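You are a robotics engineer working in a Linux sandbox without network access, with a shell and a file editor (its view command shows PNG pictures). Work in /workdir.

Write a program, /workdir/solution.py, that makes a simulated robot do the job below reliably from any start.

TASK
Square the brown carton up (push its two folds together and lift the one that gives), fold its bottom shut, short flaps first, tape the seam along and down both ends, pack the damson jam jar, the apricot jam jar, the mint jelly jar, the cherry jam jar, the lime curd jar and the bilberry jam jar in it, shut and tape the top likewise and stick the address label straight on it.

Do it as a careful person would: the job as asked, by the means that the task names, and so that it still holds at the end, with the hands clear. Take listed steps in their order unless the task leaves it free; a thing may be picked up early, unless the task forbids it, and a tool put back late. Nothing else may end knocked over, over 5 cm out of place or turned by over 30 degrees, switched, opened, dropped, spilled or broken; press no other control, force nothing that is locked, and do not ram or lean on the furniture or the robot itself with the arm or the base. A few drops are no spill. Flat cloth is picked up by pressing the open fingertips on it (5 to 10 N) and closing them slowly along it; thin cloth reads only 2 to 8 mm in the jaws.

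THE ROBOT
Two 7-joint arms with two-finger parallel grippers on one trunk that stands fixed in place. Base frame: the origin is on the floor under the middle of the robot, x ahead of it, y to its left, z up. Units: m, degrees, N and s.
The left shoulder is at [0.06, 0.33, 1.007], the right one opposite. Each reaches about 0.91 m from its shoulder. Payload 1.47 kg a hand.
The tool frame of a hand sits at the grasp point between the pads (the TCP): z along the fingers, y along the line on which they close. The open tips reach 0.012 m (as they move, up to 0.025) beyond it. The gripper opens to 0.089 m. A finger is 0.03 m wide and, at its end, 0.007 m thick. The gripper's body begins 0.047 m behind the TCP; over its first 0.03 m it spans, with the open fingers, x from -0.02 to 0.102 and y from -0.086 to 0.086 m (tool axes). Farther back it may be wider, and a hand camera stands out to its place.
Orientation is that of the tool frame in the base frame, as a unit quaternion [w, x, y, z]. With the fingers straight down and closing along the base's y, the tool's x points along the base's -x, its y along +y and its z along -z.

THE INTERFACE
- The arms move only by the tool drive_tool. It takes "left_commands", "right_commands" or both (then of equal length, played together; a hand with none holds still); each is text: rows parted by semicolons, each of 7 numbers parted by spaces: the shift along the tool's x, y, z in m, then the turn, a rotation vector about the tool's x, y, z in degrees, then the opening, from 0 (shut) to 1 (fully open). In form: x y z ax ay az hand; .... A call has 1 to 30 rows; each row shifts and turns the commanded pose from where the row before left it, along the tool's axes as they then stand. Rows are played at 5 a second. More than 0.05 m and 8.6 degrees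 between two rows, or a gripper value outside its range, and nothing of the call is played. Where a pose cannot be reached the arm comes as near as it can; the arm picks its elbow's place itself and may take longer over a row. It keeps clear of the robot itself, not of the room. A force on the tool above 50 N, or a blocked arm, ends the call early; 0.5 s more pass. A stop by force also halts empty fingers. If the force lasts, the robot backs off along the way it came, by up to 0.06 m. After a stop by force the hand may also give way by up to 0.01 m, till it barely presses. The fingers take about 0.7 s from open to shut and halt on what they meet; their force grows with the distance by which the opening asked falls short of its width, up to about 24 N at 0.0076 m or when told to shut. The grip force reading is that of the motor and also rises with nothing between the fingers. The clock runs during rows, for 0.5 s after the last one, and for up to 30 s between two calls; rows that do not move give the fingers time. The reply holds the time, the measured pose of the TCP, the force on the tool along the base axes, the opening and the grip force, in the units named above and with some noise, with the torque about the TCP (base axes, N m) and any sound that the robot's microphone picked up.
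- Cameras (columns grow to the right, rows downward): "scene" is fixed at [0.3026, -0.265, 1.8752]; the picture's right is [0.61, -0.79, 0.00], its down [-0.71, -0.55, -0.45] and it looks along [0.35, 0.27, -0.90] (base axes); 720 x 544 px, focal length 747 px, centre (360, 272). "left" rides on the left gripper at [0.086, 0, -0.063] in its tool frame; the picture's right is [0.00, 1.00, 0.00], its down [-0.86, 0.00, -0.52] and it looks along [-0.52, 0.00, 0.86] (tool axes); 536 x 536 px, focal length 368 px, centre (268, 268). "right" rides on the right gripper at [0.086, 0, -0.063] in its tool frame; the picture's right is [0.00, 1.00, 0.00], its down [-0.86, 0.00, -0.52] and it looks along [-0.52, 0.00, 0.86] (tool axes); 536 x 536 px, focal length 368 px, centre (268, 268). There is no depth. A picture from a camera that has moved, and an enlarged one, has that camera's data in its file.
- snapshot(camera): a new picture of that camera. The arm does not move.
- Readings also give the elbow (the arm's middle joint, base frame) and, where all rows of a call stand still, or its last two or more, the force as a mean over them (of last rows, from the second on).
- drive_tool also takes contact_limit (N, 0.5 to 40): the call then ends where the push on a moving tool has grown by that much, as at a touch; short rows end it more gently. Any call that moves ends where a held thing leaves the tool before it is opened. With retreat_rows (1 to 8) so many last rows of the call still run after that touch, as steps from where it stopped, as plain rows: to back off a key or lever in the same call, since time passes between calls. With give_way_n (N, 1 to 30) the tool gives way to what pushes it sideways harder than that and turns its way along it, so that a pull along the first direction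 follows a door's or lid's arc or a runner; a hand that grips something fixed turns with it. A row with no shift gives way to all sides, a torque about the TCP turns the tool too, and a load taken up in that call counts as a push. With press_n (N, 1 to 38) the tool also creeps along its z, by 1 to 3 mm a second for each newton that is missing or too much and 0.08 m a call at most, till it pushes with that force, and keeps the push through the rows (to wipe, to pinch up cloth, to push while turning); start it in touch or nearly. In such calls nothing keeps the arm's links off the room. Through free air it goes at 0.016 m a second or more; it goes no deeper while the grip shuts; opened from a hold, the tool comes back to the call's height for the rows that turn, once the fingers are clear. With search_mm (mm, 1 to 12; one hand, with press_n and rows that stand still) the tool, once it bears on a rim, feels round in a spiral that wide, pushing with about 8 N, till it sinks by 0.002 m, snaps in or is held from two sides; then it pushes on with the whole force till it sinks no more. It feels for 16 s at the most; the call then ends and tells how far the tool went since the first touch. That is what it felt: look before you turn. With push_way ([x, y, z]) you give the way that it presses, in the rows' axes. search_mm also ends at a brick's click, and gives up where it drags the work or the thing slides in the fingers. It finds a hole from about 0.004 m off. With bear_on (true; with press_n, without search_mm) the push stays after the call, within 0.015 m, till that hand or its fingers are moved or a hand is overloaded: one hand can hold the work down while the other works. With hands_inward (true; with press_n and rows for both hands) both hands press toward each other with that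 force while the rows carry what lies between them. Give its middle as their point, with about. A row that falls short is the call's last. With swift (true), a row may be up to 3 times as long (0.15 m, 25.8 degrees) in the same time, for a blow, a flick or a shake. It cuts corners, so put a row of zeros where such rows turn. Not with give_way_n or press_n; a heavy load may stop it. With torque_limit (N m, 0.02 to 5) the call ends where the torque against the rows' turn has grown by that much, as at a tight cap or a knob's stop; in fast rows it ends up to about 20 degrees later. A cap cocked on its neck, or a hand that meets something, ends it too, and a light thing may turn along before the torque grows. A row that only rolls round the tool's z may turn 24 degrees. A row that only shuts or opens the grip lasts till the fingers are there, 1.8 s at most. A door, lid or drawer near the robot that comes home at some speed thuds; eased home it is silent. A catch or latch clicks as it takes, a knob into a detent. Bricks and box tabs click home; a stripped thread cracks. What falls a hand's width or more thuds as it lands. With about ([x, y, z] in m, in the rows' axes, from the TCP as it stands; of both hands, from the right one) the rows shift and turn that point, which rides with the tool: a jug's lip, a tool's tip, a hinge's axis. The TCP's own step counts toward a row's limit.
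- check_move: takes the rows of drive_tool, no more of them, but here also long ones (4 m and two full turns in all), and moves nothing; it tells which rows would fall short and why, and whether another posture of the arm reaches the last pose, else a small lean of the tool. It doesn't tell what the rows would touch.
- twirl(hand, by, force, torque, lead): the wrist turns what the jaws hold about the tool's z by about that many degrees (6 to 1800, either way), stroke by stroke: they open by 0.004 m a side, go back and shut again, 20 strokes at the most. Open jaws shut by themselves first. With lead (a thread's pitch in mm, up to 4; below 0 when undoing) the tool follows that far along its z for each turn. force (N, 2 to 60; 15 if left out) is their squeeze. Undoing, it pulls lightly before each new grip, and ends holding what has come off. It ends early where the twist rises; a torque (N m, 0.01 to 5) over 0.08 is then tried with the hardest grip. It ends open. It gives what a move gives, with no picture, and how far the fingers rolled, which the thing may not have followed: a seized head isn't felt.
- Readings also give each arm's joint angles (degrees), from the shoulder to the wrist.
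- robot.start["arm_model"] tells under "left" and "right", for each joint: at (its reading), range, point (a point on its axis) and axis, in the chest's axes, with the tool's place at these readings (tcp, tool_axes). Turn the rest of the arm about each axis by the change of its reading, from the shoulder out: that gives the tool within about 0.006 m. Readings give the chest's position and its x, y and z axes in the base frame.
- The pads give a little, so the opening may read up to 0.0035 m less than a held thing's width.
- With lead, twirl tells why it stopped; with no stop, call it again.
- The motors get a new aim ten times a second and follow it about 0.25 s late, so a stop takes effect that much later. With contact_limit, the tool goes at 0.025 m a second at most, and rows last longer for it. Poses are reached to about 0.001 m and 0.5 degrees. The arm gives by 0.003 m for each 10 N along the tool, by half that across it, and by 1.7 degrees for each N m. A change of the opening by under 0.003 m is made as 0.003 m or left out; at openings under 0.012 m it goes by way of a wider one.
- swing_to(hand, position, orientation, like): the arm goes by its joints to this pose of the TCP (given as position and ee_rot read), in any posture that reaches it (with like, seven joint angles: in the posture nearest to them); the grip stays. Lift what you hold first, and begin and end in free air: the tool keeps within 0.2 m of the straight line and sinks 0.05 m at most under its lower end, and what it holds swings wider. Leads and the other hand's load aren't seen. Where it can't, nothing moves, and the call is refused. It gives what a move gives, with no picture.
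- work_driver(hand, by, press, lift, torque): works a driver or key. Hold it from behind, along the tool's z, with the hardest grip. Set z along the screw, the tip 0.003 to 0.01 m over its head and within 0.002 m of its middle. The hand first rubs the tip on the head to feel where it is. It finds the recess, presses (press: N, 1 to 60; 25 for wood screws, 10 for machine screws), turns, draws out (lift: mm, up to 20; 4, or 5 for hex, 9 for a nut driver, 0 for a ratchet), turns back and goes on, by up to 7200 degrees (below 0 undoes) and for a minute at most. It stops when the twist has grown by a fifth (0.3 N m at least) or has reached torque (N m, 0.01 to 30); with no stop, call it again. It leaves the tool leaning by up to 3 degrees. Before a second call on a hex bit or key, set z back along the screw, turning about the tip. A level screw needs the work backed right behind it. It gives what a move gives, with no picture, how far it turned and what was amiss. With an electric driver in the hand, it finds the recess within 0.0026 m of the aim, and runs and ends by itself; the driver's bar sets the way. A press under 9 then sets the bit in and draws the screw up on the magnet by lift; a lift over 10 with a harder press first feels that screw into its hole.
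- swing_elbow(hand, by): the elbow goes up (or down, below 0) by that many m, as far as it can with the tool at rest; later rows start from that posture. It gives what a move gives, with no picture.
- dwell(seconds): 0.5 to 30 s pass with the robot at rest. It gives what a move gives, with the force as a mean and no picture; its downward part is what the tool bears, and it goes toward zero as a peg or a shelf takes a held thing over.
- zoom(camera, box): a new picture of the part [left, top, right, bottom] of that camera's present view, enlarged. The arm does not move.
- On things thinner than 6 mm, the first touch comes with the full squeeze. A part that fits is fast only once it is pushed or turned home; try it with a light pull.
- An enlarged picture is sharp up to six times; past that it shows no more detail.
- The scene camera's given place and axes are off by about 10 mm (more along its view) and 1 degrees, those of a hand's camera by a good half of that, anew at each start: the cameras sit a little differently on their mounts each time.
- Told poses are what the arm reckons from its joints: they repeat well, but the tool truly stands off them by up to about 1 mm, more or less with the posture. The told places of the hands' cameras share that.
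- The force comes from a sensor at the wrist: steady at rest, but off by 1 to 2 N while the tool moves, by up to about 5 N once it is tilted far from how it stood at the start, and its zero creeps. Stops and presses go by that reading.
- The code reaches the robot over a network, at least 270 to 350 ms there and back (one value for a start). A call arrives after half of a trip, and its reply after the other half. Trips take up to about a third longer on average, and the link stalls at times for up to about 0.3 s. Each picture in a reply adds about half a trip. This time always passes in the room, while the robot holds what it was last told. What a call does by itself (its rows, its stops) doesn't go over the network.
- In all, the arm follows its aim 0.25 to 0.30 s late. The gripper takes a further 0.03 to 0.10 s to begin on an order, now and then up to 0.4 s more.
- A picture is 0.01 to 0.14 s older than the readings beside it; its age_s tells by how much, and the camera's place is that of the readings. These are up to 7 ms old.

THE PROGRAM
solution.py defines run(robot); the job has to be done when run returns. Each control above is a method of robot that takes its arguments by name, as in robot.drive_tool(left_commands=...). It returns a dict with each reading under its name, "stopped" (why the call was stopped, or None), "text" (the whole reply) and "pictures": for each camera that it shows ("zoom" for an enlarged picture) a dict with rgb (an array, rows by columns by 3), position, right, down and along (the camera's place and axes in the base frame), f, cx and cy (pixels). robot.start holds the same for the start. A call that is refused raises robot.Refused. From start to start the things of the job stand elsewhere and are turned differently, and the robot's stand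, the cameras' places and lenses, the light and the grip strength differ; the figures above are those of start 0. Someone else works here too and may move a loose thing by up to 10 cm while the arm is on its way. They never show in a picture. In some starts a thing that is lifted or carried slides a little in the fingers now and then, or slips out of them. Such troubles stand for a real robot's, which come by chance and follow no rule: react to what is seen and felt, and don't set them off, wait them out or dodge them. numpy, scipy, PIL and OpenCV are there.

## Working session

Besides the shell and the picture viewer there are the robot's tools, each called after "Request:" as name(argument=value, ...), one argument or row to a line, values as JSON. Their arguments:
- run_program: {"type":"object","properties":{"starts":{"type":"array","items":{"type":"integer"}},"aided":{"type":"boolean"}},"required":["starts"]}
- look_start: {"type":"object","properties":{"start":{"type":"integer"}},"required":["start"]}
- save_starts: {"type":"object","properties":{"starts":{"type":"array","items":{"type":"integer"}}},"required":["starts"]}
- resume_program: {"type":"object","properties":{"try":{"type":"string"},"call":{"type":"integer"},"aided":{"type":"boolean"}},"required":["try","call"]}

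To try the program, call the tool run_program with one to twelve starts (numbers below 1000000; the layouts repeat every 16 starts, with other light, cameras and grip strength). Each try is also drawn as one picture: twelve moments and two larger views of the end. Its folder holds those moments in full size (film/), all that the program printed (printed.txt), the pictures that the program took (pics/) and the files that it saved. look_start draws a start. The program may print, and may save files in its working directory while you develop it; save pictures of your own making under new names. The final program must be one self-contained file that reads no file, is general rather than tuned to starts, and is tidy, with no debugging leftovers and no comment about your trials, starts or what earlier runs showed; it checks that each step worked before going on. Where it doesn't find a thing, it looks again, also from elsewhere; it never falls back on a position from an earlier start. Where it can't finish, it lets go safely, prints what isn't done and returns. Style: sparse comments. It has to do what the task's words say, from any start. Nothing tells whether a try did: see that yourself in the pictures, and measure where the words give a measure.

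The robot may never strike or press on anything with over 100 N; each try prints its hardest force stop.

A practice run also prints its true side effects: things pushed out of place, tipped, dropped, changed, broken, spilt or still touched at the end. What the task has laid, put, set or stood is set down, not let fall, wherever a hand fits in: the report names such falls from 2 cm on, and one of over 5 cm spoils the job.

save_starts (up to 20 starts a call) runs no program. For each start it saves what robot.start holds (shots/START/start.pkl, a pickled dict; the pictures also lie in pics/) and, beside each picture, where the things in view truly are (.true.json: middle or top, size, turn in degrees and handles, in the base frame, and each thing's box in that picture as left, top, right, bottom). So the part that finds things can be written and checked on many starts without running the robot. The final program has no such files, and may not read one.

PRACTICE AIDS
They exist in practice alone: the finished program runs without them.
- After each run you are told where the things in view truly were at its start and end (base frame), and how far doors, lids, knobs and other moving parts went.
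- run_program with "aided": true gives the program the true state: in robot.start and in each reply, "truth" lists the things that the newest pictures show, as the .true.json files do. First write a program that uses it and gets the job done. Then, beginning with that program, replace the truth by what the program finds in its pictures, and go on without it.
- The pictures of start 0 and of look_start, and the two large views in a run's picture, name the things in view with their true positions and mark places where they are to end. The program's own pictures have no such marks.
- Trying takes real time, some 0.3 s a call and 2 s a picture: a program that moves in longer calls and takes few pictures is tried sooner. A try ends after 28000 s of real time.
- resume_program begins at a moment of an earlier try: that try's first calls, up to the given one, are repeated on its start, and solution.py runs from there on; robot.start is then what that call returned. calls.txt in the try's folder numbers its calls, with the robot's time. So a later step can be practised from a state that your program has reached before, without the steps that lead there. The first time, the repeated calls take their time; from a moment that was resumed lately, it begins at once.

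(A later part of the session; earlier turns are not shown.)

```bash
cd /workdir/dev; cat p0_core.py
```

```text
"""Erects a carton, packs six jars in it, tapes it shut and labels it."""
import colorsys
import re
from functools import partial

import cv2
import numpy as np
from scipy import ndimage
from scipy.optimize import least_squares, linear_sum_assignment
from scipy.spatial import KDTree
from scipy.spatial.transform import Rotation

A = np.array
norm = np.linalg.norm
X, Y, Z = np.eye(3)
SIDE = {'left': 1, 'right': -1}
TABLE = 0.74
STROKE = 0.0888
WRIST = 0.247
REACH = 0.685
CAMERA = A([0.086, 0, -0.063])
GAZE = A([-0.5174, 0, 0.8557])


class Snag(Exception):
    """A step did not work out."""


class Slip(Snag):
    """A held thing has left the fingers."""


def unit(v):
    return A(v, float) / norm(v)


def cos(deg):
    return np.cos(np.radians(deg))


def sin(deg):
    return np.sin(np.radians(deg))


def wrap(deg, period=360):
    return (deg + period / 2) % period - period / 2


def heading(deg):
    return A([cos(deg), sin(deg), 0])


def azimuth(v):
    return np.degrees(np.arctan2(v[1], v[0]))


def level(p, z):
    return A([p[0], p[1], z])


def rot(axis, deg):
    return Rotation.from_rotvec(unit(axis) * deg, degrees=True).as_matrix()


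def turn_between(R, S):
    return Rotation.from_matrix(R.T @ S).as_rotvec(degrees=True)


def frame(z, x):
    """Tool axes as columns, from the fingers' direction and the camera's side."""
    z = unit(z)
    x = unit(x - z * (x @ z))
    return np.column_stack([x, np.cross(z, x), z])


def hanging(roll, tilt=(0, 0, 0)):
    """Tool axes with the fingers down and the camera toward roll, then tilted by a rotation vector."""
    return Rotation.from_rotvec(tilt, degrees=True).as_matrix() @ frame(-Z, heading(roll))


def tilt_and_roll(R):
    axis = np.cross(-Z, R[:, 2])
    tilt = axis / (norm(axis) + 1e-12) * np.degrees(np.arctan2(norm(axis), -R[2, 2]))
    return tilt, azimuth(Rotation.from_rotvec(-tilt, degrees=True).apply(R[:, 0]))


def tip(opening):
    """How far the fingertips reach beyond the TCP."""
    return np.interp(opening, [0, 0.25, 0.5, 0.75, 1], [0.025, 0.0248, 0.0235, 0.019, 0.012])


def touch(point, normal, R, opening=0.0, gap=0.0):
    """Goal that puts the fingertips on a surface."""
    reach = 0.012 * abs(R[:, 0] @ normal) + (opening * STROKE / 2 + 0.003) * abs(R[:, 1] @ normal) + 0.004
    return point - R[:, 2] * (tip(opening) - 0.004) + normal * (reach + gap), R, opening


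def viewpoint(eye, target, top):
    """Goal that has the hand camera look from eye at target, with the picture's top toward top."""
    R = frame(A(target) - eye, top) @ frame(GAZE, X).T
    return eye - R @ CAMERA, R


class Arms:
    """Moves the hands through goals: (position, axes, opening), where None or nothing means unchanged."""

    def __init__(self, robot):
        self.robot = robot
        self.last = robot.start
        self.heard = []
        self.holding, self.taken = {}, {}
        self.shoulder = {h: A(self.last['chest position']) + [0.06, 0.33 * s, 0] for h, s in SIDE.items()}
        self.aim = {h: (*self.pose(h), min(1.0, self.gap(h) / STROKE)) for h in SIDE}

    def call(self, name, **kw):
        reply = getattr(self.robot, name)(**kw)
        if 'left_position' in reply:
            self.last = reply
        for sounds in re.findall(r'heard: (.*)', reply['text']):
            self.heard += re.findall(r'\w+', sounds)
        return reply

    def pose(self, h):
        w, x, y, z = self.last[h + '_ee_rot']
        return A(self.last[h + '_position']), Rotation.from_quat([x, y, z, w]).as_matrix()

    def gap(self, h):
        return self.last[h + '_opening']

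    def force(self, h):
        return A(self.last[h + '_wrist_force'])

    def stretch(self, h, p, R):
        return p - WRIST * R[:, 2] - self.shoulder[h]

    def reaches(self, h, p, R, *_):
        return norm(self.stretch(h, p, R)) < REACH

    def within_reach(self, h, p, R, opening=None):
        """The goal, with the hand tipped toward its shoulder as far as it takes to reach it."""
        for _ in range(30):
            if self.reaches(h, p, R):
                break
            R = rot(np.cross(R[:, 2], p - self.shoulder[h]), 2) @ R
        return p, R, opening

    def swivel(self, h, start, goal):
        """Axes along a leg; wide turns go the way round that keeps the wrist off its end stop."""
        turn = turn_between(start[1], goal[1])
        if norm(turn) < 45:
            return lambda t: start[1] @ Rotation.from_rotvec(t * turn, degrees=True).as_matrix()
        ends = []
        for p, R, _ in (start, goal):
            tilt, roll = tilt_and_roll(R)
            out = azimuth(self.stretch(h, p, R) + 0.1 * X)
            wound = wrap(roll - out)
            joint = SIDE[h] * self.last[h + '_joint angles'][6]
            if R is start[1] and norm(turn_between(R, self.pose(h)[1])) < 5 and abs(wound - joint) > 270:
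                wound += 360 * np.sign(joint)
            ends.append(np.r_[out + wound, tilt])
        mix = lambda t: ends[0] + t * (ends[1] - ends[0])
        return lambda t: hanging(mix(t)[0], mix(t)[1:])

    def trace(self, goals, step, turn):
        """Cuts the way into rows, drawing the wrist in where a turn would carry it out of reach."""
        poses = {h: [self.aim[h]] for h in goals}
        for k in range(max(map(len, goals.values()))):
            legs, rows = {}, 1
            for h, way in goals.items():
                start = poses[h][-1]
                wanted = (*way[k], None, None, None) if k < len(way) else (None,) * 3
                goal = [a if b is None else b for a, b in zip(start, wanted)]
                axes = self.swivel(h, start, goal)
                swept = 10 * max(norm(turn_between(axes(t), axes(t + 0.1))) for t in (0, 0.45, 0.9))
                rows = max(rows, int(np.ceil(max(norm(goal[0] - start[0]) / step, swept / turn) - 1e-3)))
                legs[h] = start, goal, axes
            for h, (start, goal, axes) in legs.items():
                most = max(REACH - 0.01, *(norm(self.stretch(h, p, R)) for p, R, _ in (start, goal)))
                for t in np.arange(1, rows + 1) / rows:
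                    p, R = start[0] + t * (goal[0] - start[0]), axes(t)
                    out = self.stretch(h, p, R)
                    poses[h].append((p - out * max(0, 1 - most / norm(out)), R, start[2] + t * (goal[2] - start[2])))
        return poses

    def go(self, goals, step=0.04, turn=8.0, hold=0, **options):
        """Plays the hands' lists of goals together. Tells whether a touch ended the move."""
        poses = self.trace(goals, step, turn)
        for way in poses.values():
            way += [way[-1]] * hold
        total = len(way) - 1
        for first in range(0, total, 30):
            rows = {h + '_commands': ';'.join(map(self.row, way[first:first + 30], way[first + 1:])) for h, way in poses.items()}
            reply = self.call('drive_tool', **rows, **options)
            stopped = reply['stopped']
            at = re.search(r'stopped in row (\d+)', reply['text'])
            done = min(first + (int(at[1]) if at else 30), total)
            self.aim.update({h: way[done] for h, way in poses.items()})
            if not stopped and 'out of reach' not in reply['text']:
                self.check_holds()
                continue
            # Any stop takes the push off both hands.
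            pushing = {h: [aim] for h, aim in self.aim.items() if h not in poses and norm(aim[0] - self.pose(h)[0]) > 0.003}
            self.aim = {h: (*self.pose(h), aim[2]) for h, aim in self.aim.items()}
            self.check_holds()
            if not stopped or 'contact_limit' not in options and 'left the tool' not in stopped:
                raise Snag(stopped or 'a hand did not reach its goal')
            if 'left the tool' in stopped:
                rest = {h: way[done:] for h, way in poses.items()}
                return self.go({**pushing, **rest}, min(0.045, max(step, 0.01) * 1.1), 8.3, **options)
            if pushing:
                self.go(pushing)
            return True
        return False

    def check_holds(self):
        for h, width in self.holding.items():
            if self.gap(h) < width - 0.008:
                del self.holding[h]
                raise Slip('a thing slipped out of the %s hand' % h)

    @staticmethod
    def row(a, b):
        return ' '.join('%.5f' % v for v in (*a[1].T @ (b[0] - a[0]), *turn_between(a[1], b[1]), b[2]))

    def move(self, h, p=None, R=None, opening=None, **options):
        return self.go({h: [(p, R, opening)]}, **options)

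    def both(self, steps, **options):
        return self.go({h: [s[h] for s in steps] for h in SIDE}, **options)

    def shifted(self, h, by):
        return (self.aim[h][0] + by,)

    def raised(self, h, z):
        """Goal straight above the hand, no lower than z."""
        p, R, _ = self.aim[h]
        return self.within_reach(h, level(p, max(p[2], z)), R)

    def check_clasp(self, least):
        across = unit(level(self.aim['left'][0] - self.aim['right'][0], 0))
        if min(s * self.force(h) @ across for h, s in SIDE.items()) < least:
            raise Snag('the carton is not between the hands')

    def snap(self, camera):
        return self.call('snapshot', camera=camera)['pictures'][camera]

    def grip(self, h, width):
        self.move(h, opening=max(0, width - 0.016) / STROKE, hold=4)
        if abs(self.gap(h) - width) > 0.005:
            raise Snag('the %s hand missed its grip' % h)
        self.holding[h], self.taken[h] = width, self.aim[h][:2]

    def release(self, h, gap):
        self.holding.pop(h, None)
        self.move(h, opening=gap / STROKE, hold=3)

    def rest(self):
        """Brings both hands to their resting places, with the elbows up."""
        homes = {h: (A([0.42, 0.33 * s, 1.12]), hanging(0), 1.0) for h, s in SIDE.items()}
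        self.go({h: [self.raised(h, 1.08), homes[h]] for h in SIDE})
        for h, (p, R, _) in homes.items():
            if abs(A(self.last[h + '_joint angles'])[[0, 2, 4]]).max() > 25:
                x, y, z, w = Rotation.from_matrix(R).as_quat()
                try:
                    self.call('swing_to', hand=h, position=p.tolist(), orientation=[w, x, y, z], like=[0, 0, 0, 110, 0, 70, 0])
                    self.aim[h] = (*self.pose(h), 1.0)
                except self.robot.Refused:
                    pass
```

```bash
cd /workdir/dev; cat p1_vision.py
```

```text
JARS = {'damson jam': 262, 'apricot jam': 33, 'mint jelly': 145, 'cherry jam': 357, 'lime curd': 54, 'bilberry jam': 214}
LID = 0.805
LID_RADIUS = 0.0221
HUB, HUB_RADIUS = A([-0.1055, 0.058, 0.798]), 0.0365
# The carton is measured from the middle of its walls, with x along the seam.
LONG, WIDE, HIGH = 0.123, 0.089, 0.0525


def ring(count):
    angles = np.arange(count) * 360 / count
    return np.column_stack([cos(angles), sin(angles), np.zeros(count)])


def blur(image, sigma):
    return cv2.GaussianBlur(image, (0, 0), sigma)


def sample(image, uv):
    """Interpolated values of an image at (column, row) places."""
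    flat = np.float32(uv).reshape(-1, 2)
    size = len(flat)
    grid = np.resize(flat, (-(-size // 1000), 1000, 2))
    values = cv2.remap(image, grid, None, cv2.INTER_LINEAR, borderMode=cv2.BORDER_REPLICATE)
    return values.reshape(-1, *image.shape[2:])[:size].reshape(*uv.shape[:-1], *image.shape[2:])


def tones(rgb):
    """Lightness, redness and yellowness, as logarithms so that the light's strength drops out."""
    r, g, b = np.moveaxis(np.log(rgb + 8), -1, 0)
    return np.stack([(r + g + b) / 3, r - g, g - b], -1)


def peaks(score, least, apart):
    rows, columns = np.nonzero((score >= ndimage.maximum_filter(score, apart)) & (score > least))
    return sorted(zip(rows, columns), key=lambda at: -score[at])


class View:
    """A hand camera's picture, with the camera's place corrected for how it sits on its mount."""

    def __init__(self, picture, hand, gap, mount):
        self.hand = hand
        self.rgb = np.float32(picture['rgb'])
        self.smoothed = {}
        self.told = A(picture['position']), np.column_stack([picture[k] for k in ('right', 'down', 'along')])
        self.f, self.centre = picture['f'], A([picture['cx'], picture['cy']])
        self.remount(mount)
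        self.open = self.clear_of_fingers(gap)

    def remount(self, mount):
        self.eye = self.told[0] + self.told[1] @ mount[:3]
        self.axes = self.told[1] @ Rotation.from_rotvec(mount[3:]).as_matrix()

    def clear_of_fingers(self, gap):
        mask = np.ones(self.rgb.shape[:2], np.float32)
        axes = np.column_stack([Y, np.cross(GAZE, Y), GAZE])
        for s in (-1, 1):
            corners = A([[x, s * (gap / 2 + y), z] for x in (-0.016, 0.016)
                         for y, z in ((0, tip(gap / STROKE)), (0.008, tip(gap / STROKE)), (0.03, -0.04), (-0.01, -0.05))])
            seen = (corners - CAMERA) @ axes
            cv2.fillConvexPoly(mask, cv2.convexHull(np.int32(self.centre + self.f * seen[:, :2] / seen[:, 2:])), 0)
        mask = cv2.erode(mask, np.ones((45, 45)))
        mask[:2] = mask[-2:] = mask[:, :2] = mask[:, -2:] = 0
        return mask

    def project(self, points):
        seen = (points - self.eye) @ self.axes
        return self.centre + self.f * seen[..., :2] / np.maximum(seen[..., 2:], 1e-3)

    def on_plane(self, uv, z):
        ray = self.axes @ np.r_[(uv - self.centre) / self.f, 1]
        return self.eye + ray * (z - self.eye[2]) / ray[2]

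    def colours(self, points):
        return sample(self.rgb, self.project(points))

    def tones(self, sigma):
        if sigma not in self.smoothed:
            self.smoothed[sigma] = blur(tones(self.rgb), sigma)
        return self.smoothed[sigma]

    def shows(self, points):
        return sample(self.open, self.project(points)) > 0.99

    def overhead(self, z, pitch, reach=0.42):
        """The picture laid on a level plane: places, colours and where they are valid."""
        steps = np.arange(-reach, reach, pitch)
        x, y = np.meshgrid(self.eye[0] + steps, self.eye[1] + steps, indexing='ij')
        places = np.dstack([x, y, np.full_like(x, z)])
        return places, self.colours(places), self.shows(places)


def disc_contrast(image, inner, outer):
    """How far an image falls off outward, on all but a few sides, around each pixel."""
    at = lambda shift: np.roll(image, tuple(-np.round(shift[:2]).astype(int)), (0, 1))
    falls = np.sort([at(inner * d) - at(outer * d) for d in ring(16)], 0)
    return falls[2:8].mean(0)


def fit_circle(view, centre, radius, channel, slack=0.005):
    """Middle and radius of a level disc that is brighter in channel than what lies round it, and the share of its rim found."""
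    spokes = ring(48)
    radii = radius + np.arange(-slack, slack, 0.00025)
    for _ in range(2):
        profile = channel(view.colours(centre + spokes[:, None] * radii[:, None]))
        fall = -ndimage.gaussian_filter(profile, (0.7, 3), order=(0, 1), mode=('wrap', 'nearest'))
        found = radii[fall.argmax(1)] - radius
        miss = lambda q: spokes[:, :2] @ q[:2] + q[2] - found
        fit = least_squares(miss, np.zeros(3), loss='cauchy', f_scale=0.0005)
        centre = centre + np.r_[fit.x[:2], 0]
    return centre, radius + fit.x[2], np.mean(abs(fit.fun) < 0.0012) * (abs(fit.x[2]) < 0.003)


def gingham(view, centre):
    """How strongly a disc is chequered, the colour that its dark checks take away, and how white it is."""
    steps = np.arange(-16, 16) * 0.001
    offsets = np.dstack([*np.meshgrid(steps, steps), np.zeros((32, 32))])
    patch = view.colours(centre + offsets)
    grey = patch.sum(2)
    window = np.outer(np.hanning(32), np.hanning(32))
    power = abs(np.fft.fft2((grey - grey.mean()) * window, (128, 128))) ** 2
    waves = np.hypot(*np.meshgrid(*[np.fft.fftfreq(128)] * 2))
    crossed = np.minimum(power, np.roll(np.rot90(power), 1, 0))
    checks = crossed[(waves > 1 / 10) & (waves < 1 / 7)].max() / power.sum() * 100
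    low, high = np.quantile(grey, [0.3, 0.7])
    light, dark = patch[grey >= high].mean(0), patch[grey <= low].mean(0)
    return checks, 1 - dark / light, np.median(patch.min(2))


def mismatch(name, hues):
    """How far the hues seen on a lid lie from that of the named jar."""
    return np.median([abs(wrap(hue - JARS[name])) for hue in hues if hue is not None] or [25])


def fit_lid(view, centre):
    return fit_circle(view, centre, LID_RADIUS, lambda rgb: rgb[..., 2] + 0.5 * rgb[..., 1])


def find_lids(view, z=LID):
    """Middles and hues of the jar lids that a picture shows. A lid in glare has no hue."""
    pitch = 0.002
    places, rgb, valid = view.overhead(z, pitch)
    blue = blur(rgb[..., 2], 1.1)
    score = disc_contrast(blue, 0.018 / pitch, 0.028 / pitch) / (blur(blue, 4) + 20) * ndimage.minimum_filter(valid, 27)
    lids = []
    for at in peaks(score, 0.05, 15)[:12]:
        centre, _, rim = fit_lid(view, places[at])
        checks, tint, white = gingham(view, centre)
        chequered = checks > 0.22 and tint.max() > 0.04
        if (chequered and rim > 0.45 or white > 235 and rim > 0.7) and all(norm(centre - other) > 0.03 for other, _ in lids):
            lids.append((centre, 360 * colorsys.rgb_to_hsv(*1 - tint)[0] if chequered else None))
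    return lids


def gather(sightings, within):
    """Groups sightings, each of which begins with a place, by that place."""
    groups = []
    for sighting in sightings:
        near = [g for g in groups if norm(np.mean([s[0] for s in g], 0) - sighting[0]) < within]
        if near:
            near[0].append(sighting)
        else:
            groups.append([sighting])
    return groups


def fit_mounts(views):
    """How the two cameras sit on their mounts, such that all pictures agree on the lids' places and show their true size."""
    sightings = [(c, view, view.project(c), view.project(c + fit_lid(view, c)[1] * X)) for view in views for c, _ in find_lids(view)]
    groups = gather(sightings, 0.035)
    leeway = np.tile([0.004, 0.004, 0.008, 0.008, 0.008, 0.008], 2)

    def miss(q):
        for view in views:
            view.remount(q[:6] if view.hand == 'left' else q[6:])
        places = [A([view.on_plane(uv, LID) for _, view, uv, _ in group]) for group in groups]
        sizes = [(norm(view.on_plane(rim, LID) - view.on_plane(uv, LID)) - LID_RADIUS) / (0.005 * norm(view.eye - c) ** 2)
                 for c, view, uv, rim in sightings]
        return np.concatenate([(p - p.mean(0)).ravel() / 0.0005 for p in places] + [sizes, 0.6 * q / leeway])

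    q = least_squares(miss, np.zeros(12), x_scale=leeway, loss='soft_l1').x
    q = least_squares(miss, q, x_scale=leeway, loss='cauchy', f_scale=2).x
    return {'left': q[:6], 'right': q[6:]}


def place(points, poses):
    """Points of a thing's own frame, for each of its poses (x, y, yaw)."""
    x, y, yaw = np.moveaxis(A(poses, float)[..., None, :], -1, 0)
    a, b, z = np.moveaxis(A(points, float), -1, 0)
    c, s = cos(yaw), sin(yaw)
    return np.stack(np.broadcast_arrays(x + c * a - s * b, y + s * a + c * b, z), -1)


def sides(corners):
    return list(zip(corners, np.roll(corners, -1, 0)))


def rectangle(x0, x1, y0, y1, z):
    return A([[x0, y0, z], [x1, y0, z], [x1, y1, z], [x0, y1, z]])


class Outline:
    """A thing's edges, in short pieces. A step tells how the tones change from an edge's right to its left."""

    def __init__(self, edges, step=None, panels=(), piece=0.04):
        pieces = []
        for a, b in edges:
            count = max(1, round(norm(b - a) / piece))
            along = (np.arange(4 * count) + 0.5) / (4 * count)
            pieces.append((a + along[:, None] * (b - a)).reshape(count, 4, 3))
        self.pieces = np.concatenate(pieces)
        self.step, self.panels = step, panels

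    def unhidden(self, view, pose):
        points = place(self.pieces.reshape(-1, 3), pose)
        seen = view.shows(points)
        for panel in self.panels:
            corner, a, _, b = place(panel, pose)
            normal = unit(np.cross(a - corner, b - corner))
            depth = (points - corner) @ normal
            share = depth / (depth - (view.eye - corner) @ normal + 1e-9)
            hit = points + share[:, None] * (view.eye - points) - corner
            inside = [abs(hit @ side / (side @ side) - 0.5) < 0.5 - 0.003 / norm(side) for side in (a - corner, b - corner)]
            seen &= ~((abs(depth) > 0.005) & (share > 0) & (share < 1) & inside[0] & inside[1])
        return self.pieces[seen.reshape(-1, 4).all(1)]

    def strengths(self, view, pieces, poses, sigma):
        uv = view.project(place(pieces.reshape(-1, 3), poses)).reshape(len(poses), -1, 4, 2)
        run = uv[:, :, 3:] - uv[:, :, :1]
        left = run[..., ::-1] * [1, -1] / (norm(run, axis=-1, keepdims=True) + 1e-6) * 1.2 * sigma
        change = (sample(view.tones(sigma), uv + left) - sample(view.tones(sigma), uv - left)).mean(2)
        size = norm(change * [1, 2, 2], axis=-1) if self.step is None else change @ self.step
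        return size / (abs(size) + 0.15)

    def fit(self, views, pose, slack, turn):
        """The best pose within slack and turn of the given one, and how well the edges show there."""
        pose, span = A(pose, float), A([slack, slack, turn])
        radius = norm(self.pieces[..., :2], axis=-1).max()
        for sigma in (4, 2, 1, 1):
            pitch = A([1, 1, np.degrees(1 / radius)]) * min(0.0013 * sigma, span[0] / 3)
            grids = [np.arange(-n, n + 1) * p for n, p in zip(np.ceil(span / pitch), pitch)]
            poses = pose + np.stack(np.meshgrid(*grids), -1).reshape(-1, 3)
            seen = [(view, self.unhidden(view, pose)) for view in views]
            seen = [(view, pieces) for view, pieces in seen if len(pieces)]
            count = sum(len(pieces) for _, pieces in seen)
            if count < len(self.pieces) / 5:
                return pose, 0.0
            score = np.concatenate([sum(self.strengths(view, pieces, batch, sigma).sum(1) for view, pieces in seen)
                                    for batch in np.array_split(poses, 1 + len(poses) // 2000)]) / count
            pose, span = poses[score.argmax()], 1.2 * pitch
        return pose, score.max()


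class Plan:
    """The table top seen from above, put together from several pictures."""
    PITCH = 0.004

    def __init__(self, views):
        self.xs, self.ys = np.arange(0.2, 1.05, self.PITCH), np.arange(-0.8, 0.8, self.PITCH)
        x, y = np.meshgrid(self.xs, self.ys, indexing='ij')
        self.places = np.dstack([x, y, np.full_like(x, TABLE)])
        layers = np.ma.masked_array([sample(view.tones(1), view.project(self.places)) for view in views],
                                    [np.dstack([~view.shows(self.places)] * 3) for view in views])
        self.tones = np.float32(np.ma.median(layers, 0).filled(0))
        self.light, self.red, self.yellow = np.moveaxis(self.tones, -1, 0)
        self.brown = (self.yellow > 0.16) & (self.yellow > self.red - 0.12)

    def at(self, image, points):
        return sample(np.float32(image), (points[..., 1::-1] - [self.ys[0], self.xs[0]]) / self.PITCH)

    def front_edge(self):
        share = self.brown[self.xs < 0.6][:, abs(self.ys + 0.05) < 0.5].mean(1)
        return self.xs[np.cumsum(share - 0.45).argmin()] + self.PITCH / 2

    def free_top(self, edge):
        """Places for a jar's lid that lie well inside the table's top."""
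        top = ndimage.binary_closing(self.brown, iterations=3)[self.xs > edge + 0.02][:40].mean(0) > 0.4
        left, right = self.ys[ndimage.binary_opening(top, iterations=5)][[-1, 0]]
        return block([edge + 0.045, right + 0.05, LID], [0.8, left - 0.05, LID], 0.012)[::2]

    def card(self):
        """The two ends of the instruction card's foot."""
        white = (abs(self.yellow) < 0.16) & (abs(self.red) < 0.16) & (self.light > np.median(self.light[self.brown]) - 0.3)
        white &= self.places[..., 0] > self.front_edge() + 0.2
        white = ndimage.binary_opening(ndimage.binary_closing(white, iterations=2), iterations=2)
        parts, count = ndimage.label(white)
        if not count:
            return None
        part = parts == 1 + np.bincount(parts.ravel())[1:].argmax()
        columns = np.nonzero(part.any(0))[0]
        foot = self.places[part.argmax(0)[columns], columns, :2]
        if len(foot) < 50:
            return None
        lines = [(a, unit(b - a)) for a, b in zip(foot[::2], foot[30::2])]
        on_line = max((abs((foot - a) @ [d[1], -d[0]]) < 0.007 for a, d in lines), key=np.sum)
        line, ends = np.polyfit(foot[on_line, 1], foot[on_line, 0], 1), foot[on_line][[0, -1], 1]
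        return np.column_stack([np.polyval(line, ends), ends, [TABLE] * 2])


def flat_outline():
    half = [(0.133, 0.035), (0.133, 0.202), (0.05, 0.202), (0.05, 0.206)]
    half = [(0.05, -0.206), (0.05, -0.202), (0.137, -0.202), (0.137, 0.035)] + half
    corners = A([(x, y, TABLE + 0.007) for x, y in half + [(-x, y) for x, y in half[::-1]]])
    edges = [(a, b) for a, b in sides(corners) if norm(b - a) > 0.01]
    return Outline(edges, A([0, -0.5, -1.5]))


def find_flat(views):
    """Pose of the flat carton; its x runs from the bottom flaps to the top flaps."""
    plan = Plan(views)
    inner, outer = (Outline(sides(rectangle(-0.137 - m, 0.137 + m, -0.205 - m, 0.205 + m, 0)), piece=1).pieces.reshape(-1, 3) for m in (-0.01, 0.01))
    poses = np.stack(np.meshgrid(np.arange(0.44, 0.8, 0.008), np.arange(-0.3, 0.25, 0.008), np.arange(-45, 46, 3)), -1).reshape(-1, 3)
    within, without = place(inner, poses), place(outer, poses)
    contrast = np.clip(abs(plan.at(plan.yellow, without) - plan.at(plan.yellow, within)), 0, 0.12) * plan.at(plan.brown, within)
    score = contrast.mean(1) - plan.at(plan.yellow, within).std(1)
    return flat_outline().fit(views, poses[score.argmax()], 0.012, 4)


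def tube_outline(angle):
    """The opened carton lying on a long wall, with its x along the tube and its end walls at angle."""
    shift, top = 0.085 * cos(angle), TABLE + 0.004 + 0.17 * sin(angle)
    low, high = rectangle(-0.135, 0.135, shift - 0.123, shift + 0.123, TABLE), rectangle(-0.136, 0.136, -shift - 0.122, -shift + 0.122, top)
    walls = [A([low[k], low[k + 1], high[k + 1], high[k]]) for k in (0, 2)]
    return Outline(sides(low) + sides(high) + list(zip(low, high)), panels=walls + [high])


def box_outline(state, height):
    """The standing carton, with its upper flaps open, spread, folded or shut."""
    low, rim = (rectangle(-LONG, LONG, -WIDE, WIDE, z) for z in (TABLE, height + 0.051))
    panels = [A([*foot, *head[::-1]]) for foot, head in zip(sides(low), sides(rim))]
    edges = sides(low) + list(zip(low, rim))
    angles = {'open': (0, 0), 'spread': (-33, 0), 'folded': (48, 90), 'shut': (90, 90)}[state]
    for k, (a, b) in enumerate(sides(rim)):
        angle, along = angles[k % 2], unit(b - a)
        out = (0.083 if k % 2 else 0.086) * (rot(along, -angle) @ Z)
        flap = A([a + 0.003 * along, b - 0.003 * along, b - 0.003 * along + out, a + 0.003 * along + out])
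        panels.append(flap)
        edges += [(a, b)] * bool(angle) + sides(flap)[1:] * (angle < 90)
    return Outline(edges, panels=panels)


def find_tube(views, near):
    """Pose of the squared carton, which still lies, and how well it shows."""
    pose, _ = tube_outline(80).fit(views, near, 0.12, 15)
    return max((tube_outline(angle).fit(views, pose, 0.025, 4) for angle in range(68, 100, 4)), key=lambda f: f[1])


def taped_share(views, pose, top):
    """The share of the seam that is more orange than the flaps beside it."""
    line = lambda v: place([[u, v, top] for u in np.linspace(-0.11, 0.11, 23)], pose)
    taped = False
    for view in views:
        orange = [sample(view.tones(1), view.project(line(v))) @ [0, 1, 1] for v in (-0.008, 0.008, -0.05, 0.05)]
        taped |= np.minimum(*orange[:2]) - np.maximum(*orange[2:]) > 0.12
    return taped.mean()


def find_gun(views):
    """Pose of the lying tape gun: its roller's place, and the way from its handle to there."""
    redness = lambda rgb: tones(rgb) @ np.float32([0, 1, -1])
    hubs = []
    for view in views:
        places, rgb, valid = view.overhead(HUB[2], 0.003)
        score = disc_contrast(blur(redness(rgb), 1), 9, 14) * ndimage.minimum_filter(valid, 25)
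        for at in peaks(score, 0.4, 15)[:1]:
            centre, _, rim = fit_circle(view, places[at], HUB_RADIUS, redness)
            if rim > 0.6:
                hubs.append((centre, view))
    if not hubs:
        return None
    group = max(gather(hubs, 0.02), key=len)
    hub = np.mean([centre for centre, _ in group], 0)
    yaws = np.arange(-180, 180, 0.25)
    poses = np.column_stack([np.tile(hub[:2], (len(yaws), 1)), yaws])
    score = 0
    for _, view in group:
        lines = [place([[a, b - 0.027, 0.778] for a in np.linspace(-0.17, -0.08, 10)], poses) for b in (-0.006, 0.006, -0.019, 0.019)]
        red = [np.clip(redness(view.colours(line)), -0.1, 0.6) for line in lines]
        score += ((red[0] + red[1] - red[2] - red[3]) * view.shows(lines[0])).mean(1)
    yaw = yaws[ndimage.gaussian_filter1d(score, 6, mode='wrap').argmax()]
    return np.r_[place([-HUB], [*hub[:2], yaw])[0, :2], yaw]


def hub_gauge(view, gun):
    """A function that tells from the hand's picture how far off its place the rim of the gripped gun's hub lies."""
    offsets = np.arange(-0.012, 0.012, 0.0002)
    spokes = view.project(place(HUB + ring(48)[26:33, None] * (HUB_RADIUS + offsets[:, None]), gun))
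    return lambda later: offsets[np.diff(sample(later.tones(8), spokes) @ [0, 1, -1]).argmin(1)]


def find_label(views, z=0.816, near=None):
    """Pose of the label, with its x from the bar code to the heading."""
    white = Outline(sides(rectangle(-0.057, 0.057, -0.038, 0.038, z)), A([0.5, -0.5, -0.5]))
    band = Outline(sides(rectangle(-0.024, -0.008, -0.033, 0.033, z)), A([0, 1, -0.5]))
    found = []
    for view in views:
        places, rgb, valid = view.overhead(z, 0.004)
        blue = np.log(rgb[..., 2] + 30)
        score = disc_contrast(blur(blue, 2), 6, 16) * ndimage.minimum_filter(valid, 15)
        for at in peaks(score, 0.15, 15)[:3] if near is None else [None]:
            pose, fit = white.fit([view], [*(places[at] if near is None else near)[:2], 0], 0.025, 90)
            ways = A([pose, pose + [0, 0, 180]])
            red = band.strengths(view, band.pieces, ways, 4).mean(1)
            found.append((fit + red.max(), ways[red.argmax()]))
    if not found:
        return None, 0
    score, pose = max(found, key=lambda f: f[0])
    pose, fit = white.fit(views, pose, 0.004, 3)
    return np.r_[pose[:2], wrap(pose[2])], score
```

```bash
cd /workdir/dev; sed -n 1,430p p2_job.py
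```

```text
JAR_WIDTH = 0.05
JAR_GRIP = 0.8
LEANS = (0, 15, 30, 45)
SLOTS = [(u, v) for u in (-0.042, 0.042) for v in (-0.056, 0, 0.056)]
PACKED_LID = LID + 0.008
ON_FLAPS, UPRIGHT, LYING = 0.876, 0.7925, 0.828
WORK_YAW = -15
GUN_GRIP = A([-0.203, 0.032, 0.769])
ROLLER = A([0.203, 0.032, 0])
ROLLER_RADIUS = 0.0125
TAIL = 0.007
FEEDER_TOP = 0.816
LABEL_END = A([0.04, 0.04, HIGH])


def seat(pose, z, turn=np.eye(3)):
    """A function that takes a goal from a thing's own frame into the base frame."""
    axes = rot(Z, pose[2]) @ turn
    return lambda p, R, opening=None: (level(pose, z) + axes @ p, axes @ R, opening)


def pair(at, goals):
    return {h: at(*goal) for h, goal in goals.items()}


def moved(goal, by):
    return (goal[0] + by, *goal[1:])


def backed(goal, distance):
    return moved(goal, -distance * goal[1][:, 2])


def block(low, high, pitch=0.015):
    grids = [np.linspace(a, b, 2 + int((b - a) / pitch)) for a, b in zip(low, high)]
    return np.stack(np.meshgrid(*grids), -1).reshape(-1, 3)


def drum(top, radius):
    rim = ring(int(500 * radius)) * radius
    return top + np.concatenate([rim - depth * Z for depth in (0, 0.02, 0.04)] + [0.6 * rim[::2], 0.2 * rim[::6]])


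def hand_distance(points, goals):
    """How near a hand comes to each of the points on its way through the goals."""
    nearest = np.full(len(points), np.inf)
    for p, R, opening in goals:
        w = opening * STROKE / 2
        boxes = A([[[-0.016, w, -0.012], [0.016, w + 0.008, tip(opening)]], [[-0.016, w, -0.03], [0.016, w + 0.022, -0.012]],
                   [[-0.02, 0, -0.06], [0.02, w + 0.04, -0.03]], [[-0.04, 0, -0.3], [0.04, 0.05, -0.047]],
                   [[-0.057, 0, -0.121], [0, 0.03, -0.081]], [[0, 0, -0.095], [0.107, 0.045, -0.06]]])
        seen = (points - p) @ R
        seen[:, 1] = abs(seen[:, 1])
        outside = np.maximum(np.maximum(boxes[:, None, 0] - seen, seen - boxes[:, None, 1]), 0)
        nearest = np.minimum(nearest, norm(outside, axis=-1).min(0))
    return nearest


def clearance(points, goals):
    return hand_distance(points, goals).min(initial=1.0)


def rectangle_distance(points, pose, half):
    seen = (points - level(pose, 0)) @ rot(Z, pose[2])
    return norm(np.maximum(abs(seen[..., :2]) - half, 0), axis=-1)


def fold_grips(angle, squeeze):
    """The hands at the two folds of a carton that has opened by angle, measured from the left fold."""
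    reach = tip(0.5)
    fold = A([0, -0.24 - 0.17 * cos(angle), 0.002 + 0.17 * sin(angle)])
    R = rot(X, np.degrees(np.arctan2(fold[2] - 0.004, -fold[1])) * -1) @ hanging(-90)
    right = fold - R @ [squeeze - 0.015, 0, reach - 0.006 - 0.01 * min(1, angle / 60)]
    lean = 0.9 * max(0, angle - 45)
    L = rot(X, -lean) @ hanging(-90)
    height = 0.0025 + 0.03 * sin(lean)
    inward = squeeze + ((height - 0.004) * cos(angle) / sin(angle) if lean else 0)
    return {'left': (A([0, -inward, height]) - L @ [0.015, 0, reach], L, 0.5), 'right': (right, R, 0.5)}


def squaring(flat, advance, x):
    """The hands' goals that open the flat carton and bring it straight, and where it lies on the way."""
    start = np.r_[place([[0, 0.205, 0]], flat)[0, :2], flat[2]]
    end = A([x, flat[1] + 0.205 - advance, 0])
    steps, covered = [], []
    for angle in np.r_[2:16:1.2, 16:30:2.4, 30:105:3.7]:
        fold = start + (end - start) * (cos(2) - cos(angle)) / (cos(2) - cos(104))
        steps.append(pair(seat(fold, TABLE), fold_grips(angle, np.interp(angle, [16, 30, 60, 90], [0.014, 0.01, 0.004, 0.001]))))
        half = 0.12 + 0.085 * max(0, cos(angle))
        covered.append((np.r_[place([[0, -half, 0]], fold)[0, :2], fold[2]], (0.137, half)))
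    return pair(seat(start, TABLE), fold_grips(2, -0.007)), steps, covered, end


def clasp(half, height, tilt, squeeze, camera):
    """Fingertips on the walls at y = +-half, the hands leaning toward z by tilt and their cameras toward camera * z."""
    corner = 0.012 * np.sign(tilt)
    goals = {}
    for h, s in SIDE.items():
        R = frame(-s * cos(tilt) * Y - sin(tilt) * Z, camera * Z)
        goals[h] = A([0, s * (half + 0.004 - squeeze), height + corner]) - R @ [corner * camera, 0, tip(0.3) - 0.004], R, 0.3
    return goals


def flap_pinches(angle, opening, leans, beyond=0.0):
    """The hands at the edges of the long flaps, which stand outward by angle."""
    goals = {}
    for (h, s), lean in zip(SIDE.items(), leans):
        edge = A([0, s * 0.087, 0.0505]) + rot(X, -s * angle) @ [0, 0, 0.0865 + beyond]
        goals[h] = edge, rot(X, -s * min(angle, 66)) @ rot(Y, -lean) @ hanging(0), opening
    return goals


def on_flap(outward, along, angle, radius):
    """Place and normal on the outside of a flap that is folded in by angle."""
    hinge = outward * (0.121 if outward[0] else 0.087) + Z * (0.047 if outward[0] else 0.0505)
    normal = outward * cos(angle) + Z * sin(angle)
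    return hinge + along + radius * (Z * cos(angle) - outward * sin(angle)) + 0.002 * normal, normal


def short_flap_pushes(angle, gap=0.0):
    """The open left hand pushes the far flap, and ends astride both; the right one pushes the near flap."""
    L = rot(Y, -25 * max(0, 1 - angle / 80)) @ rot(X, -22) @ hanging(-90)
    p = touch(*on_flap(X, 0.022 * Y, angle, 0.0745), L, 0, gap)[0] + 0.013 * L[:, 2] + STROKE / 2 * L[:, 1]
    R = rot(Z, 15) @ rot(Y, -55) @ hanging(0)
    return {'left': (p, L, 1.0), 'right': touch(*on_flap(-X, 0.015 * Y, angle, 0.055), R, 0, gap)}


def long_flap_push(h, angle, gap=0.0):
    s = SIDE[h]
    return touch(*on_flap(s * Y, -0.02 * X, angle, 0.07), rot(X, -55 * s) @ hanging(0), 0, gap)


def gun_grip(gun):
    return place([GUN_GRIP], gun)[0], hanging(gun[2])


class Roller:
    """Leads the tape gun's roller round the carton. A step is a place (u, z) on its outline,
    the way the outline faces there (0 at the far end, 90 on top) and the gun's tilt."""

    def __init__(self, arms, carton, height):
        self.arms, self.at, self.axes = arms, seat(carton, height), rot(Z, carton[2])
        self.offset, self.idle = np.zeros(3), np.zeros(3)
        self.step, self.torn = None, False
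        # Held level and on edge, the gun rests on a finger and can't twist out of the grip.
        self.beside = seat(carton, 0.95)(A([0.05, -0.27, 0]), frame(Y, X))

    def goal(self, u, z, facing, tilt, push=0.0, gap=0.0):
        """The hand's goal for a step, allowing for how the arm gives under the push."""
        normal = A([cos(facing), 0, sin(facing)])
        R = frame(Y, A([sin(tilt), 0, -cos(tilt)]))
        give = push * (0.00065 * normal + 0.00135 * (normal @ R[:, 1]) * R[:, 1])
        return self.at(A([u, 0, z]) + (ROLLER_RADIUS + gap) * normal - give + self.offset - R @ ROLLER, R)

    def come(self):
        self.step = LONG, 0.1, 0, 12
        over = self.goal(*self.step, gap=0.02)
        self.arms.go({'right': [self.arms.within_reach('right', *goal[:2]) for goal in (moved(over, A([-0.05, -0.2, 0.02])), over)]}, hold=1)

    def roll(self, *steps, push=6.0):
        """Rolls through the steps, then corrects the way by the push that is felt. Tells that push."""
        self.step = _, _, facing, tilt = steps[-1]
        self.arms.go({'right': [self.goal(*step, push) for step in steps]}, step=0.008, turn=4, hold=2)
        normal = A([cos(facing), 0, sin(facing)])
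        felt = (self.arms.force('right') - self.idle) @ self.axes @ normal
        self.offset += normal * np.clip(felt - push, -5, 5) * (0.00065 + 0.00135 * cos(facing - tilt) ** 2) * 0.8
        return felt

    def bear(self, step, push):
        """Feels for the carton till the roller pushes on it."""
        for _ in range(6):
            felt = self.roll(step, push=push)
            if felt > 0.8 * push:
                return
        if felt < 0.4 * push:
            raise Snag('the roller does not meet the carton')

    def climb(self):
        """Sticks the tape to the far end and takes it up onto the top."""
        self.arms.move('right', *self.goal(LONG, TAIL, 0, 8, gap=0.018), hold=3)
        self.idle = self.arms.force('right')
        self.arms.heard.clear()
        self.roll((LONG, TAIL, 0, 6), push=1.5)
        self.bear((LONG, TAIL, 0, 6), 6)
        self.roll((LONG, 0.025, 0, 6))
        if 'rip' not in self.arms.heard:
            raise Snag('the tape does not stick')
        self.roll(*[(LONG, HIGH, facing, 6) for facing in (0, 30, 60)])
        self.roll((LONG, HIGH, 90, 6), (0.106, HIGH, 90, 6))
        self.bear((0.1, HIGH, 90, 6), 6)
        self.roll((0.06, HIGH, 90, 10))

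    def descend(self):
        """Takes the tape down the near end, and tips the gun till its blade cuts."""
        # A hard push would lock the roller on the corner, so it goes round lightly.
        corner = [(-0.118, HIGH, 90, 63, 5), (-0.12, HIGH, 115, 65, 4), (-LONG, 0.049, 145, 67, 2.5),
                  (-LONG, 0.049, 175, 68, 1), (-LONG, 0.042, 180, 68, 1)]
        self.arms.go({'right': [self.goal(*step) for step in corner]}, step=0.008, turn=4)
        self.bear((-LONG, 0.042, 180, 68), 5)
        self.roll((-LONG, 0.02, 180, 68), push=5)
        self.torn = 'snap' in self.arms.heard
        self.roll((-LONG, TAIL, 180, 68), push=5)
        self.arms.heard.clear()
        self.arms.go({'right': [self.goal(-LONG, TAIL, 180, tilt, push) for tilt, push in ((62, 3), (56, 2), (50, 1), (44, 1), (38, 1))]})
        for z, tilt, push in ((TAIL, 34, 1), (TAIL, 31, 1), (0.009, 30, 3), (0.012, 28, 5)):
            self.step = -LONG, z, 180, tilt
            self.arms.move('right', *self.goal(*self.step, push), turn=5, hold=1)
            if self.arms.heard[-1:] == ['snap']:
                return
        raise Snag('the tape is not cut')

    def leave(self):
        way = [self.beside]
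        if self.step:
            u, _, facing, tilt = self.step
            away = self.goal(u, 0.13, facing, tilt, gap=0.03)
            way[:0] = self.goal(*self.step, gap=0.025), away, moved(away, A([-0.8 * u, -0.2, 0]))
        self.arms.go({'right': [self.arms.within_reach('right', *goal[:2]) for goal in way]})


class Job:
    def __init__(self, robot):
        self.arms = Arms(robot)
        self.mounts = {h: np.zeros(6) for h in SIDE}
        self.jars, self.packed = {}, {}
        self.work = self.gun = self.gun_home = self.label = self.carton = self.height = None
        self.state = 'flat'
        self.retries = 0

    # Looking

    def view(self, h):
        return View(self.arms.snap(h), h, self.arms.gap(h), self.mounts[h])

    def aside(self, h):
        """Shifts the cameras' places for a second look."""
        return A([(0, 0, 0), (0.03, 0.04 * SIDE[h], 0), (-0.04, -0.02 * SIDE[h], 0.02)][self.retries % 3])

    def look_round(self):
        """Pictures of the whole table, from four places for each hand."""
        self.arms.rest()
        ways = {}
        for h, s in SIDE.items():
            ways[h] = [viewpoint(self.aside(h) + [0.56, 0.42 * s, 1.22], [0.6, 0.33 * s, TABLE], -s * Y),
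                       viewpoint(self.aside(h) + [0.46, 0.25 * s, 1.27], [0.53, 0.25 * s, TABLE], X),
                       viewpoint(self.aside(h) + [0.52, 0.44 * s, 1.2], [0.58, 0.55 * s, TABLE], s * Y),
                       viewpoint(self.aside(h) + [0.54, 0.16 * s, 1.2], [0.6, 0.26 * s, TABLE], s * Y)][::s]
        views = []
        for k in range(4):
            self.arms.go({h: [(*ways[h][k], 1.0)] for h in SIDE}, hold=1)
            views += [self.view(h) for h in SIDE]
        self.arms.rest()
        return views

    def look_down(self, h, target, top, height=0.3):
        eye = target + height * Z + self.aside(h)
        while not self.arms.reaches(h, *viewpoint(eye, target, top)):
            eye = eye + 0.02 * unit(level(self.arms.shoulder[h] - eye, 0))
        self.arms.move(h, *viewpoint(eye, target, top), 1.0, hold=1)
        return self.view(h)

    def look_at_carton(self):
        middle = level(self.carton, self.height)
        goals = {h: viewpoint(middle + [-0.12, 0.24 * s, 0.3] + self.aside(h), middle, Z) for h, s in SIDE.items()}
        self.arms.go({h: [self.arms.raised(h, goal[0][2]), (*goal, 1.0)] for h, goal in goals.items()}, hold=1)
        return [self.view(h) for h in SIDE]

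    def find_carton(self):
        """Finds the carton in the state that it should be in. Gives the pictures."""
        for _ in range(3):
            views = self.look_at_carton()
            if self.state == 'tube':
                pose, fit = find_tube(views, self.carton)
            else:
                outline = box_outline(self.state, self.height)
                pose, fit = max((outline.fit(views, self.carton, *span) for span in ((0.02, 6), (0.12, 20))), key=lambda f: f[1])
            if fit < 0.38:
                raise Snag('the carton is not to be seen as it should be')
            shift, self.carton = norm((pose - self.carton)[:2]), pose
            if shift < 0.04:
                break
        return views

    def name_jars(self, views):
        """Gives each jar that is not packed yet the place of the lid that matches its colour best."""
        groups = gather([lid for view in views for lid in find_lids(view)], 0.02)
        groups = [g for g in groups if all(norm(g[0][0] - p) > 0.03 for p in self.packed.values())]
        names = [name for name in JARS if name not in self.packed]
        if len(groups) < len(names):
            raise Snag('not all jars are to be seen')
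        costs = A([[mismatch(name, [hue for _, hue in g]) + 10 / len(g) for g in groups] for name in names]).reshape(len(names), len(groups))
        self.jars = {names[i]: np.median([c for c, _ in groups[k]], 0) for i, k in zip(*linear_sum_assignment(costs))}

    def follow_jars(self, view):
        """Notes where the jars in a picture stand now. Tells their names."""
        lids = [lid for lid in find_lids(view) if all(norm(lid[0] - p) > 0.03 for p in self.packed.values())]
        names = list(self.jars)
        costs = A([[mismatch(name, [hue]) + 300 * norm(c - self.jars[name]) for c, hue in lids] for name in names])
        seen = {names[i]: lids[k][0] for i, k in zip(*linear_sum_assignment(np.minimum(costs, 50))) if costs[i, k] < 50}
        self.jars.update(seen)
        return list(seen)

    def calibrate(self, views):
        """Adds a close look at a lid with each camera, which tells its distance well."""
        self.name_jars(views)
        close = []
        for h, s in SIDE.items():
            lid = min(self.jars.values(), key=lambda p: norm(p - [0.55, 0.3 * s, LID]))
            close.append(self.look_down(h, lid - 0.03 * X, X, 0.2))
            self.arms.rest()
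        self.mounts = fit_mounts(views + close)

    def survey(self):
        """Finds all the things on the table; the first time, it also calibrates the cameras and chooses where to work."""
        views = self.look_round()
        if self.work is None:
            self.calibrate(views)
        self.name_jars(views)
        gun, (label, whiteness) = find_gun(views), find_label(views)
        self.gun = self.gun if gun is None else gun
        self.label = label if whiteness > 0.9 else self.label
        if self.gun is None or self.label is None:
            raise Snag('the tape gun or the label is not to be seen')
        if self.state == 'flat':
            self.flat, fit = find_flat(views)
            if fit < 0.18:
                raise Snag('the flat carton is not to be seen')
        else:
            self.find_carton()
        if self.work is None:
            plan = Plan(views)
            edge = plan.front_edge()
            self.card, self.spots = plan.card(), plan.free_top(edge)
            self.work = A([np.clip(edge + 0.135, 0.555, 0.6), 0.01, WORK_YAW])

    # Keeping clear

    def fixtures(self):
        """Points on the things that stay where they are."""
        gun = [block([-0.295, 0.021, 0.76], [-0.16, 0.043, 0.785]), block([-0.06, -0.013, 0.76], [0.013, 0.03, HUB[2]]), drum(HUB, 0.054)]
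        clouds = [place(block([-0.057, -0.06, TABLE], [0.085, 0.06, FEEDER_TOP]), self.label), place(np.concatenate(gun), self.gun)]
        if self.card is not None:
            foot = np.linspace(*self.card, 30)
            clouds += [foot + up * A([0.3, 0, 1]) for up in np.arange(0, 0.28, 0.015)]
        return np.concatenate(clouds)

    def obstacles(self, without=None):
        clouds = [self.fixtures()] + [drum(p, JAR_WIDTH / 2) for name, p in self.jars.items() if name != without]
        if self.state == 'spread':
            clouds.append(place(box_outline('spread', self.height).pieces.reshape(-1, 3), self.carton))
        return np.concatenate(clouds)

    def plan_squaring(self):
        """The least shift of the flat carton, and the least advance of its left fold, that leave the hands room."""
        fixtures = self.fixtures()
        shifts = sorted(block([-0.1, -0.12, 0], [0.04, 0.12, 0], 0.0201), key=norm)
        for shift in [np.zeros(3)] + shifts:
            for advance in (0.15, 0.2):
                ready, steps, covered, _ = squaring(self.flat + shift, advance, self.work[0])
                goals = [(h, goal) for step in [ready] + steps[::3] for h, goal in step.items()]
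                if all(self.arms.reaches(h, *goal) for h, goal in goals) and clearance(fixtures, [g for _, g in goals]) > 0.008:
                    return shift, advance, [g for _, g in goals], covered
        raise Snag('there is no room to open the carton')

    def in_the_way(self, spots, goals=(), covered=(), margin=0.0):
        rooms = [hand_distance(spots - 0.023 * Z, goals) - 0.043, rectangle_distance(spots, self.work, (0.5, 0.17)) - 0.06,
                 norm((spots - place([GUN_GRIP], self.gun))[:, :2], axis=1) - 0.1]
        return np.min(rooms + [rectangle_distance(spots, pose, half) - 0.035 for pose, half in covered], 0) < margin

    # Jars

    def jar_grips(self, h, spot, lean):
        out = azimuth(spot - self.arms.shoulder[h])
        for turn in np.arange(-60, 61, 10) if lean else np.arange(-90, 91, 15):
            p, R = level(spot, JAR_GRIP - 0.01 * lean / 45), rot(Z, out + turn) @ rot(Y, -lean) @ hanging(0)
            if self.arms.reaches(h, p + 0.09 * Z, R) and norm(self.arms.stretch(h, p, R)) > 0.27:
                yield (p, R, 0.85), 2e-5 * abs(turn)
                yield (p, R, 0.7), 2e-5 * abs(turn) + 0.008

    def best_grip(self, name, spot, hands, leans):
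        """Hand, goal and lean for holding a jar at spot, and how much room there is."""
        others = self.obstacles(name)
        others = others[norm(others - spot, axis=1) < 0.35]
        choices = []
        for h in hands:
            for lean in leans:
                for goal, cost in self.jar_grips(h, spot, lean):
                    room = clearance(others, [goal, backed(goal, 0.03), backed(goal, 0.06)])
                    merit = min(room, 0.016) - 1e-4 * lean - cost + 0.02 * SIDE[h] * spot[1]
                    choices.append((merit, h, goal, lean, room))
        return max(choices, key=lambda c: c[0])[1:] if choices else (None, None, 0, -1)

    def travel(self, h, goal, height, **options):
        """Goes to the goal no lower than height."""
        over = self.arms.within_reach(h, level(goal[0], max(goal[0][2], height)), goal[1])
        self.arms.go({h: [self.arms.raised(h, height), over, goal]}, **options)

    def pick_jar(self, name, leans):
        """Looks at the jar from close by, follows it if it has moved, and lifts it."""
        arms = self.arms
        for _ in range(4):
            spot = self.jars[name]
            h, goal, lean, room = self.best_grip(name, spot, SIDE, leans)
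            if room < 0.002:
                raise Snag('there is no way to grip the %s jar' % name)
            for other, s in SIDE.items():
                if other != h and (s * arms.aim[other][0][1] < 0.25 or arms.aim[other][0][2] < 0.88):
                    self.travel(other, (A([0.42, 0.33 * s, 1.05]), hanging(0)), 1.0)
            self.travel(h, backed(goal, 0.11), self.headroom(), hold=1)
            if name not in self.follow_jars(self.view(h)):
                raise Snag('the %s jar is not where it was' % name)
            if norm(self.jars[name] - spot) < 0.008:
                break
        else:
            raise Snag('the %s jar does not stay put' % name)
        goal = moved(goal, self.jars[name] - spot)
        arms.move(h, *backed(goal, 0.055))
        if arms.move(h, *goal, contact_limit=6):
            raise Snag('something is in the way of the %s jar' % name)
        arms.grip(h, JAR_WIDTH)
        arms.move(h, goal[0] + 0.07 * Z, step=0.02)
        return h, lean

    def headroom(self):
        return 0.92 if self.state == 'flat' else 1.0

    def set_down(self, h, goal, clear, touch=3):
        """Lowers a held thing from clear above the goal till it stands. Tells how much too high it is."""
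```

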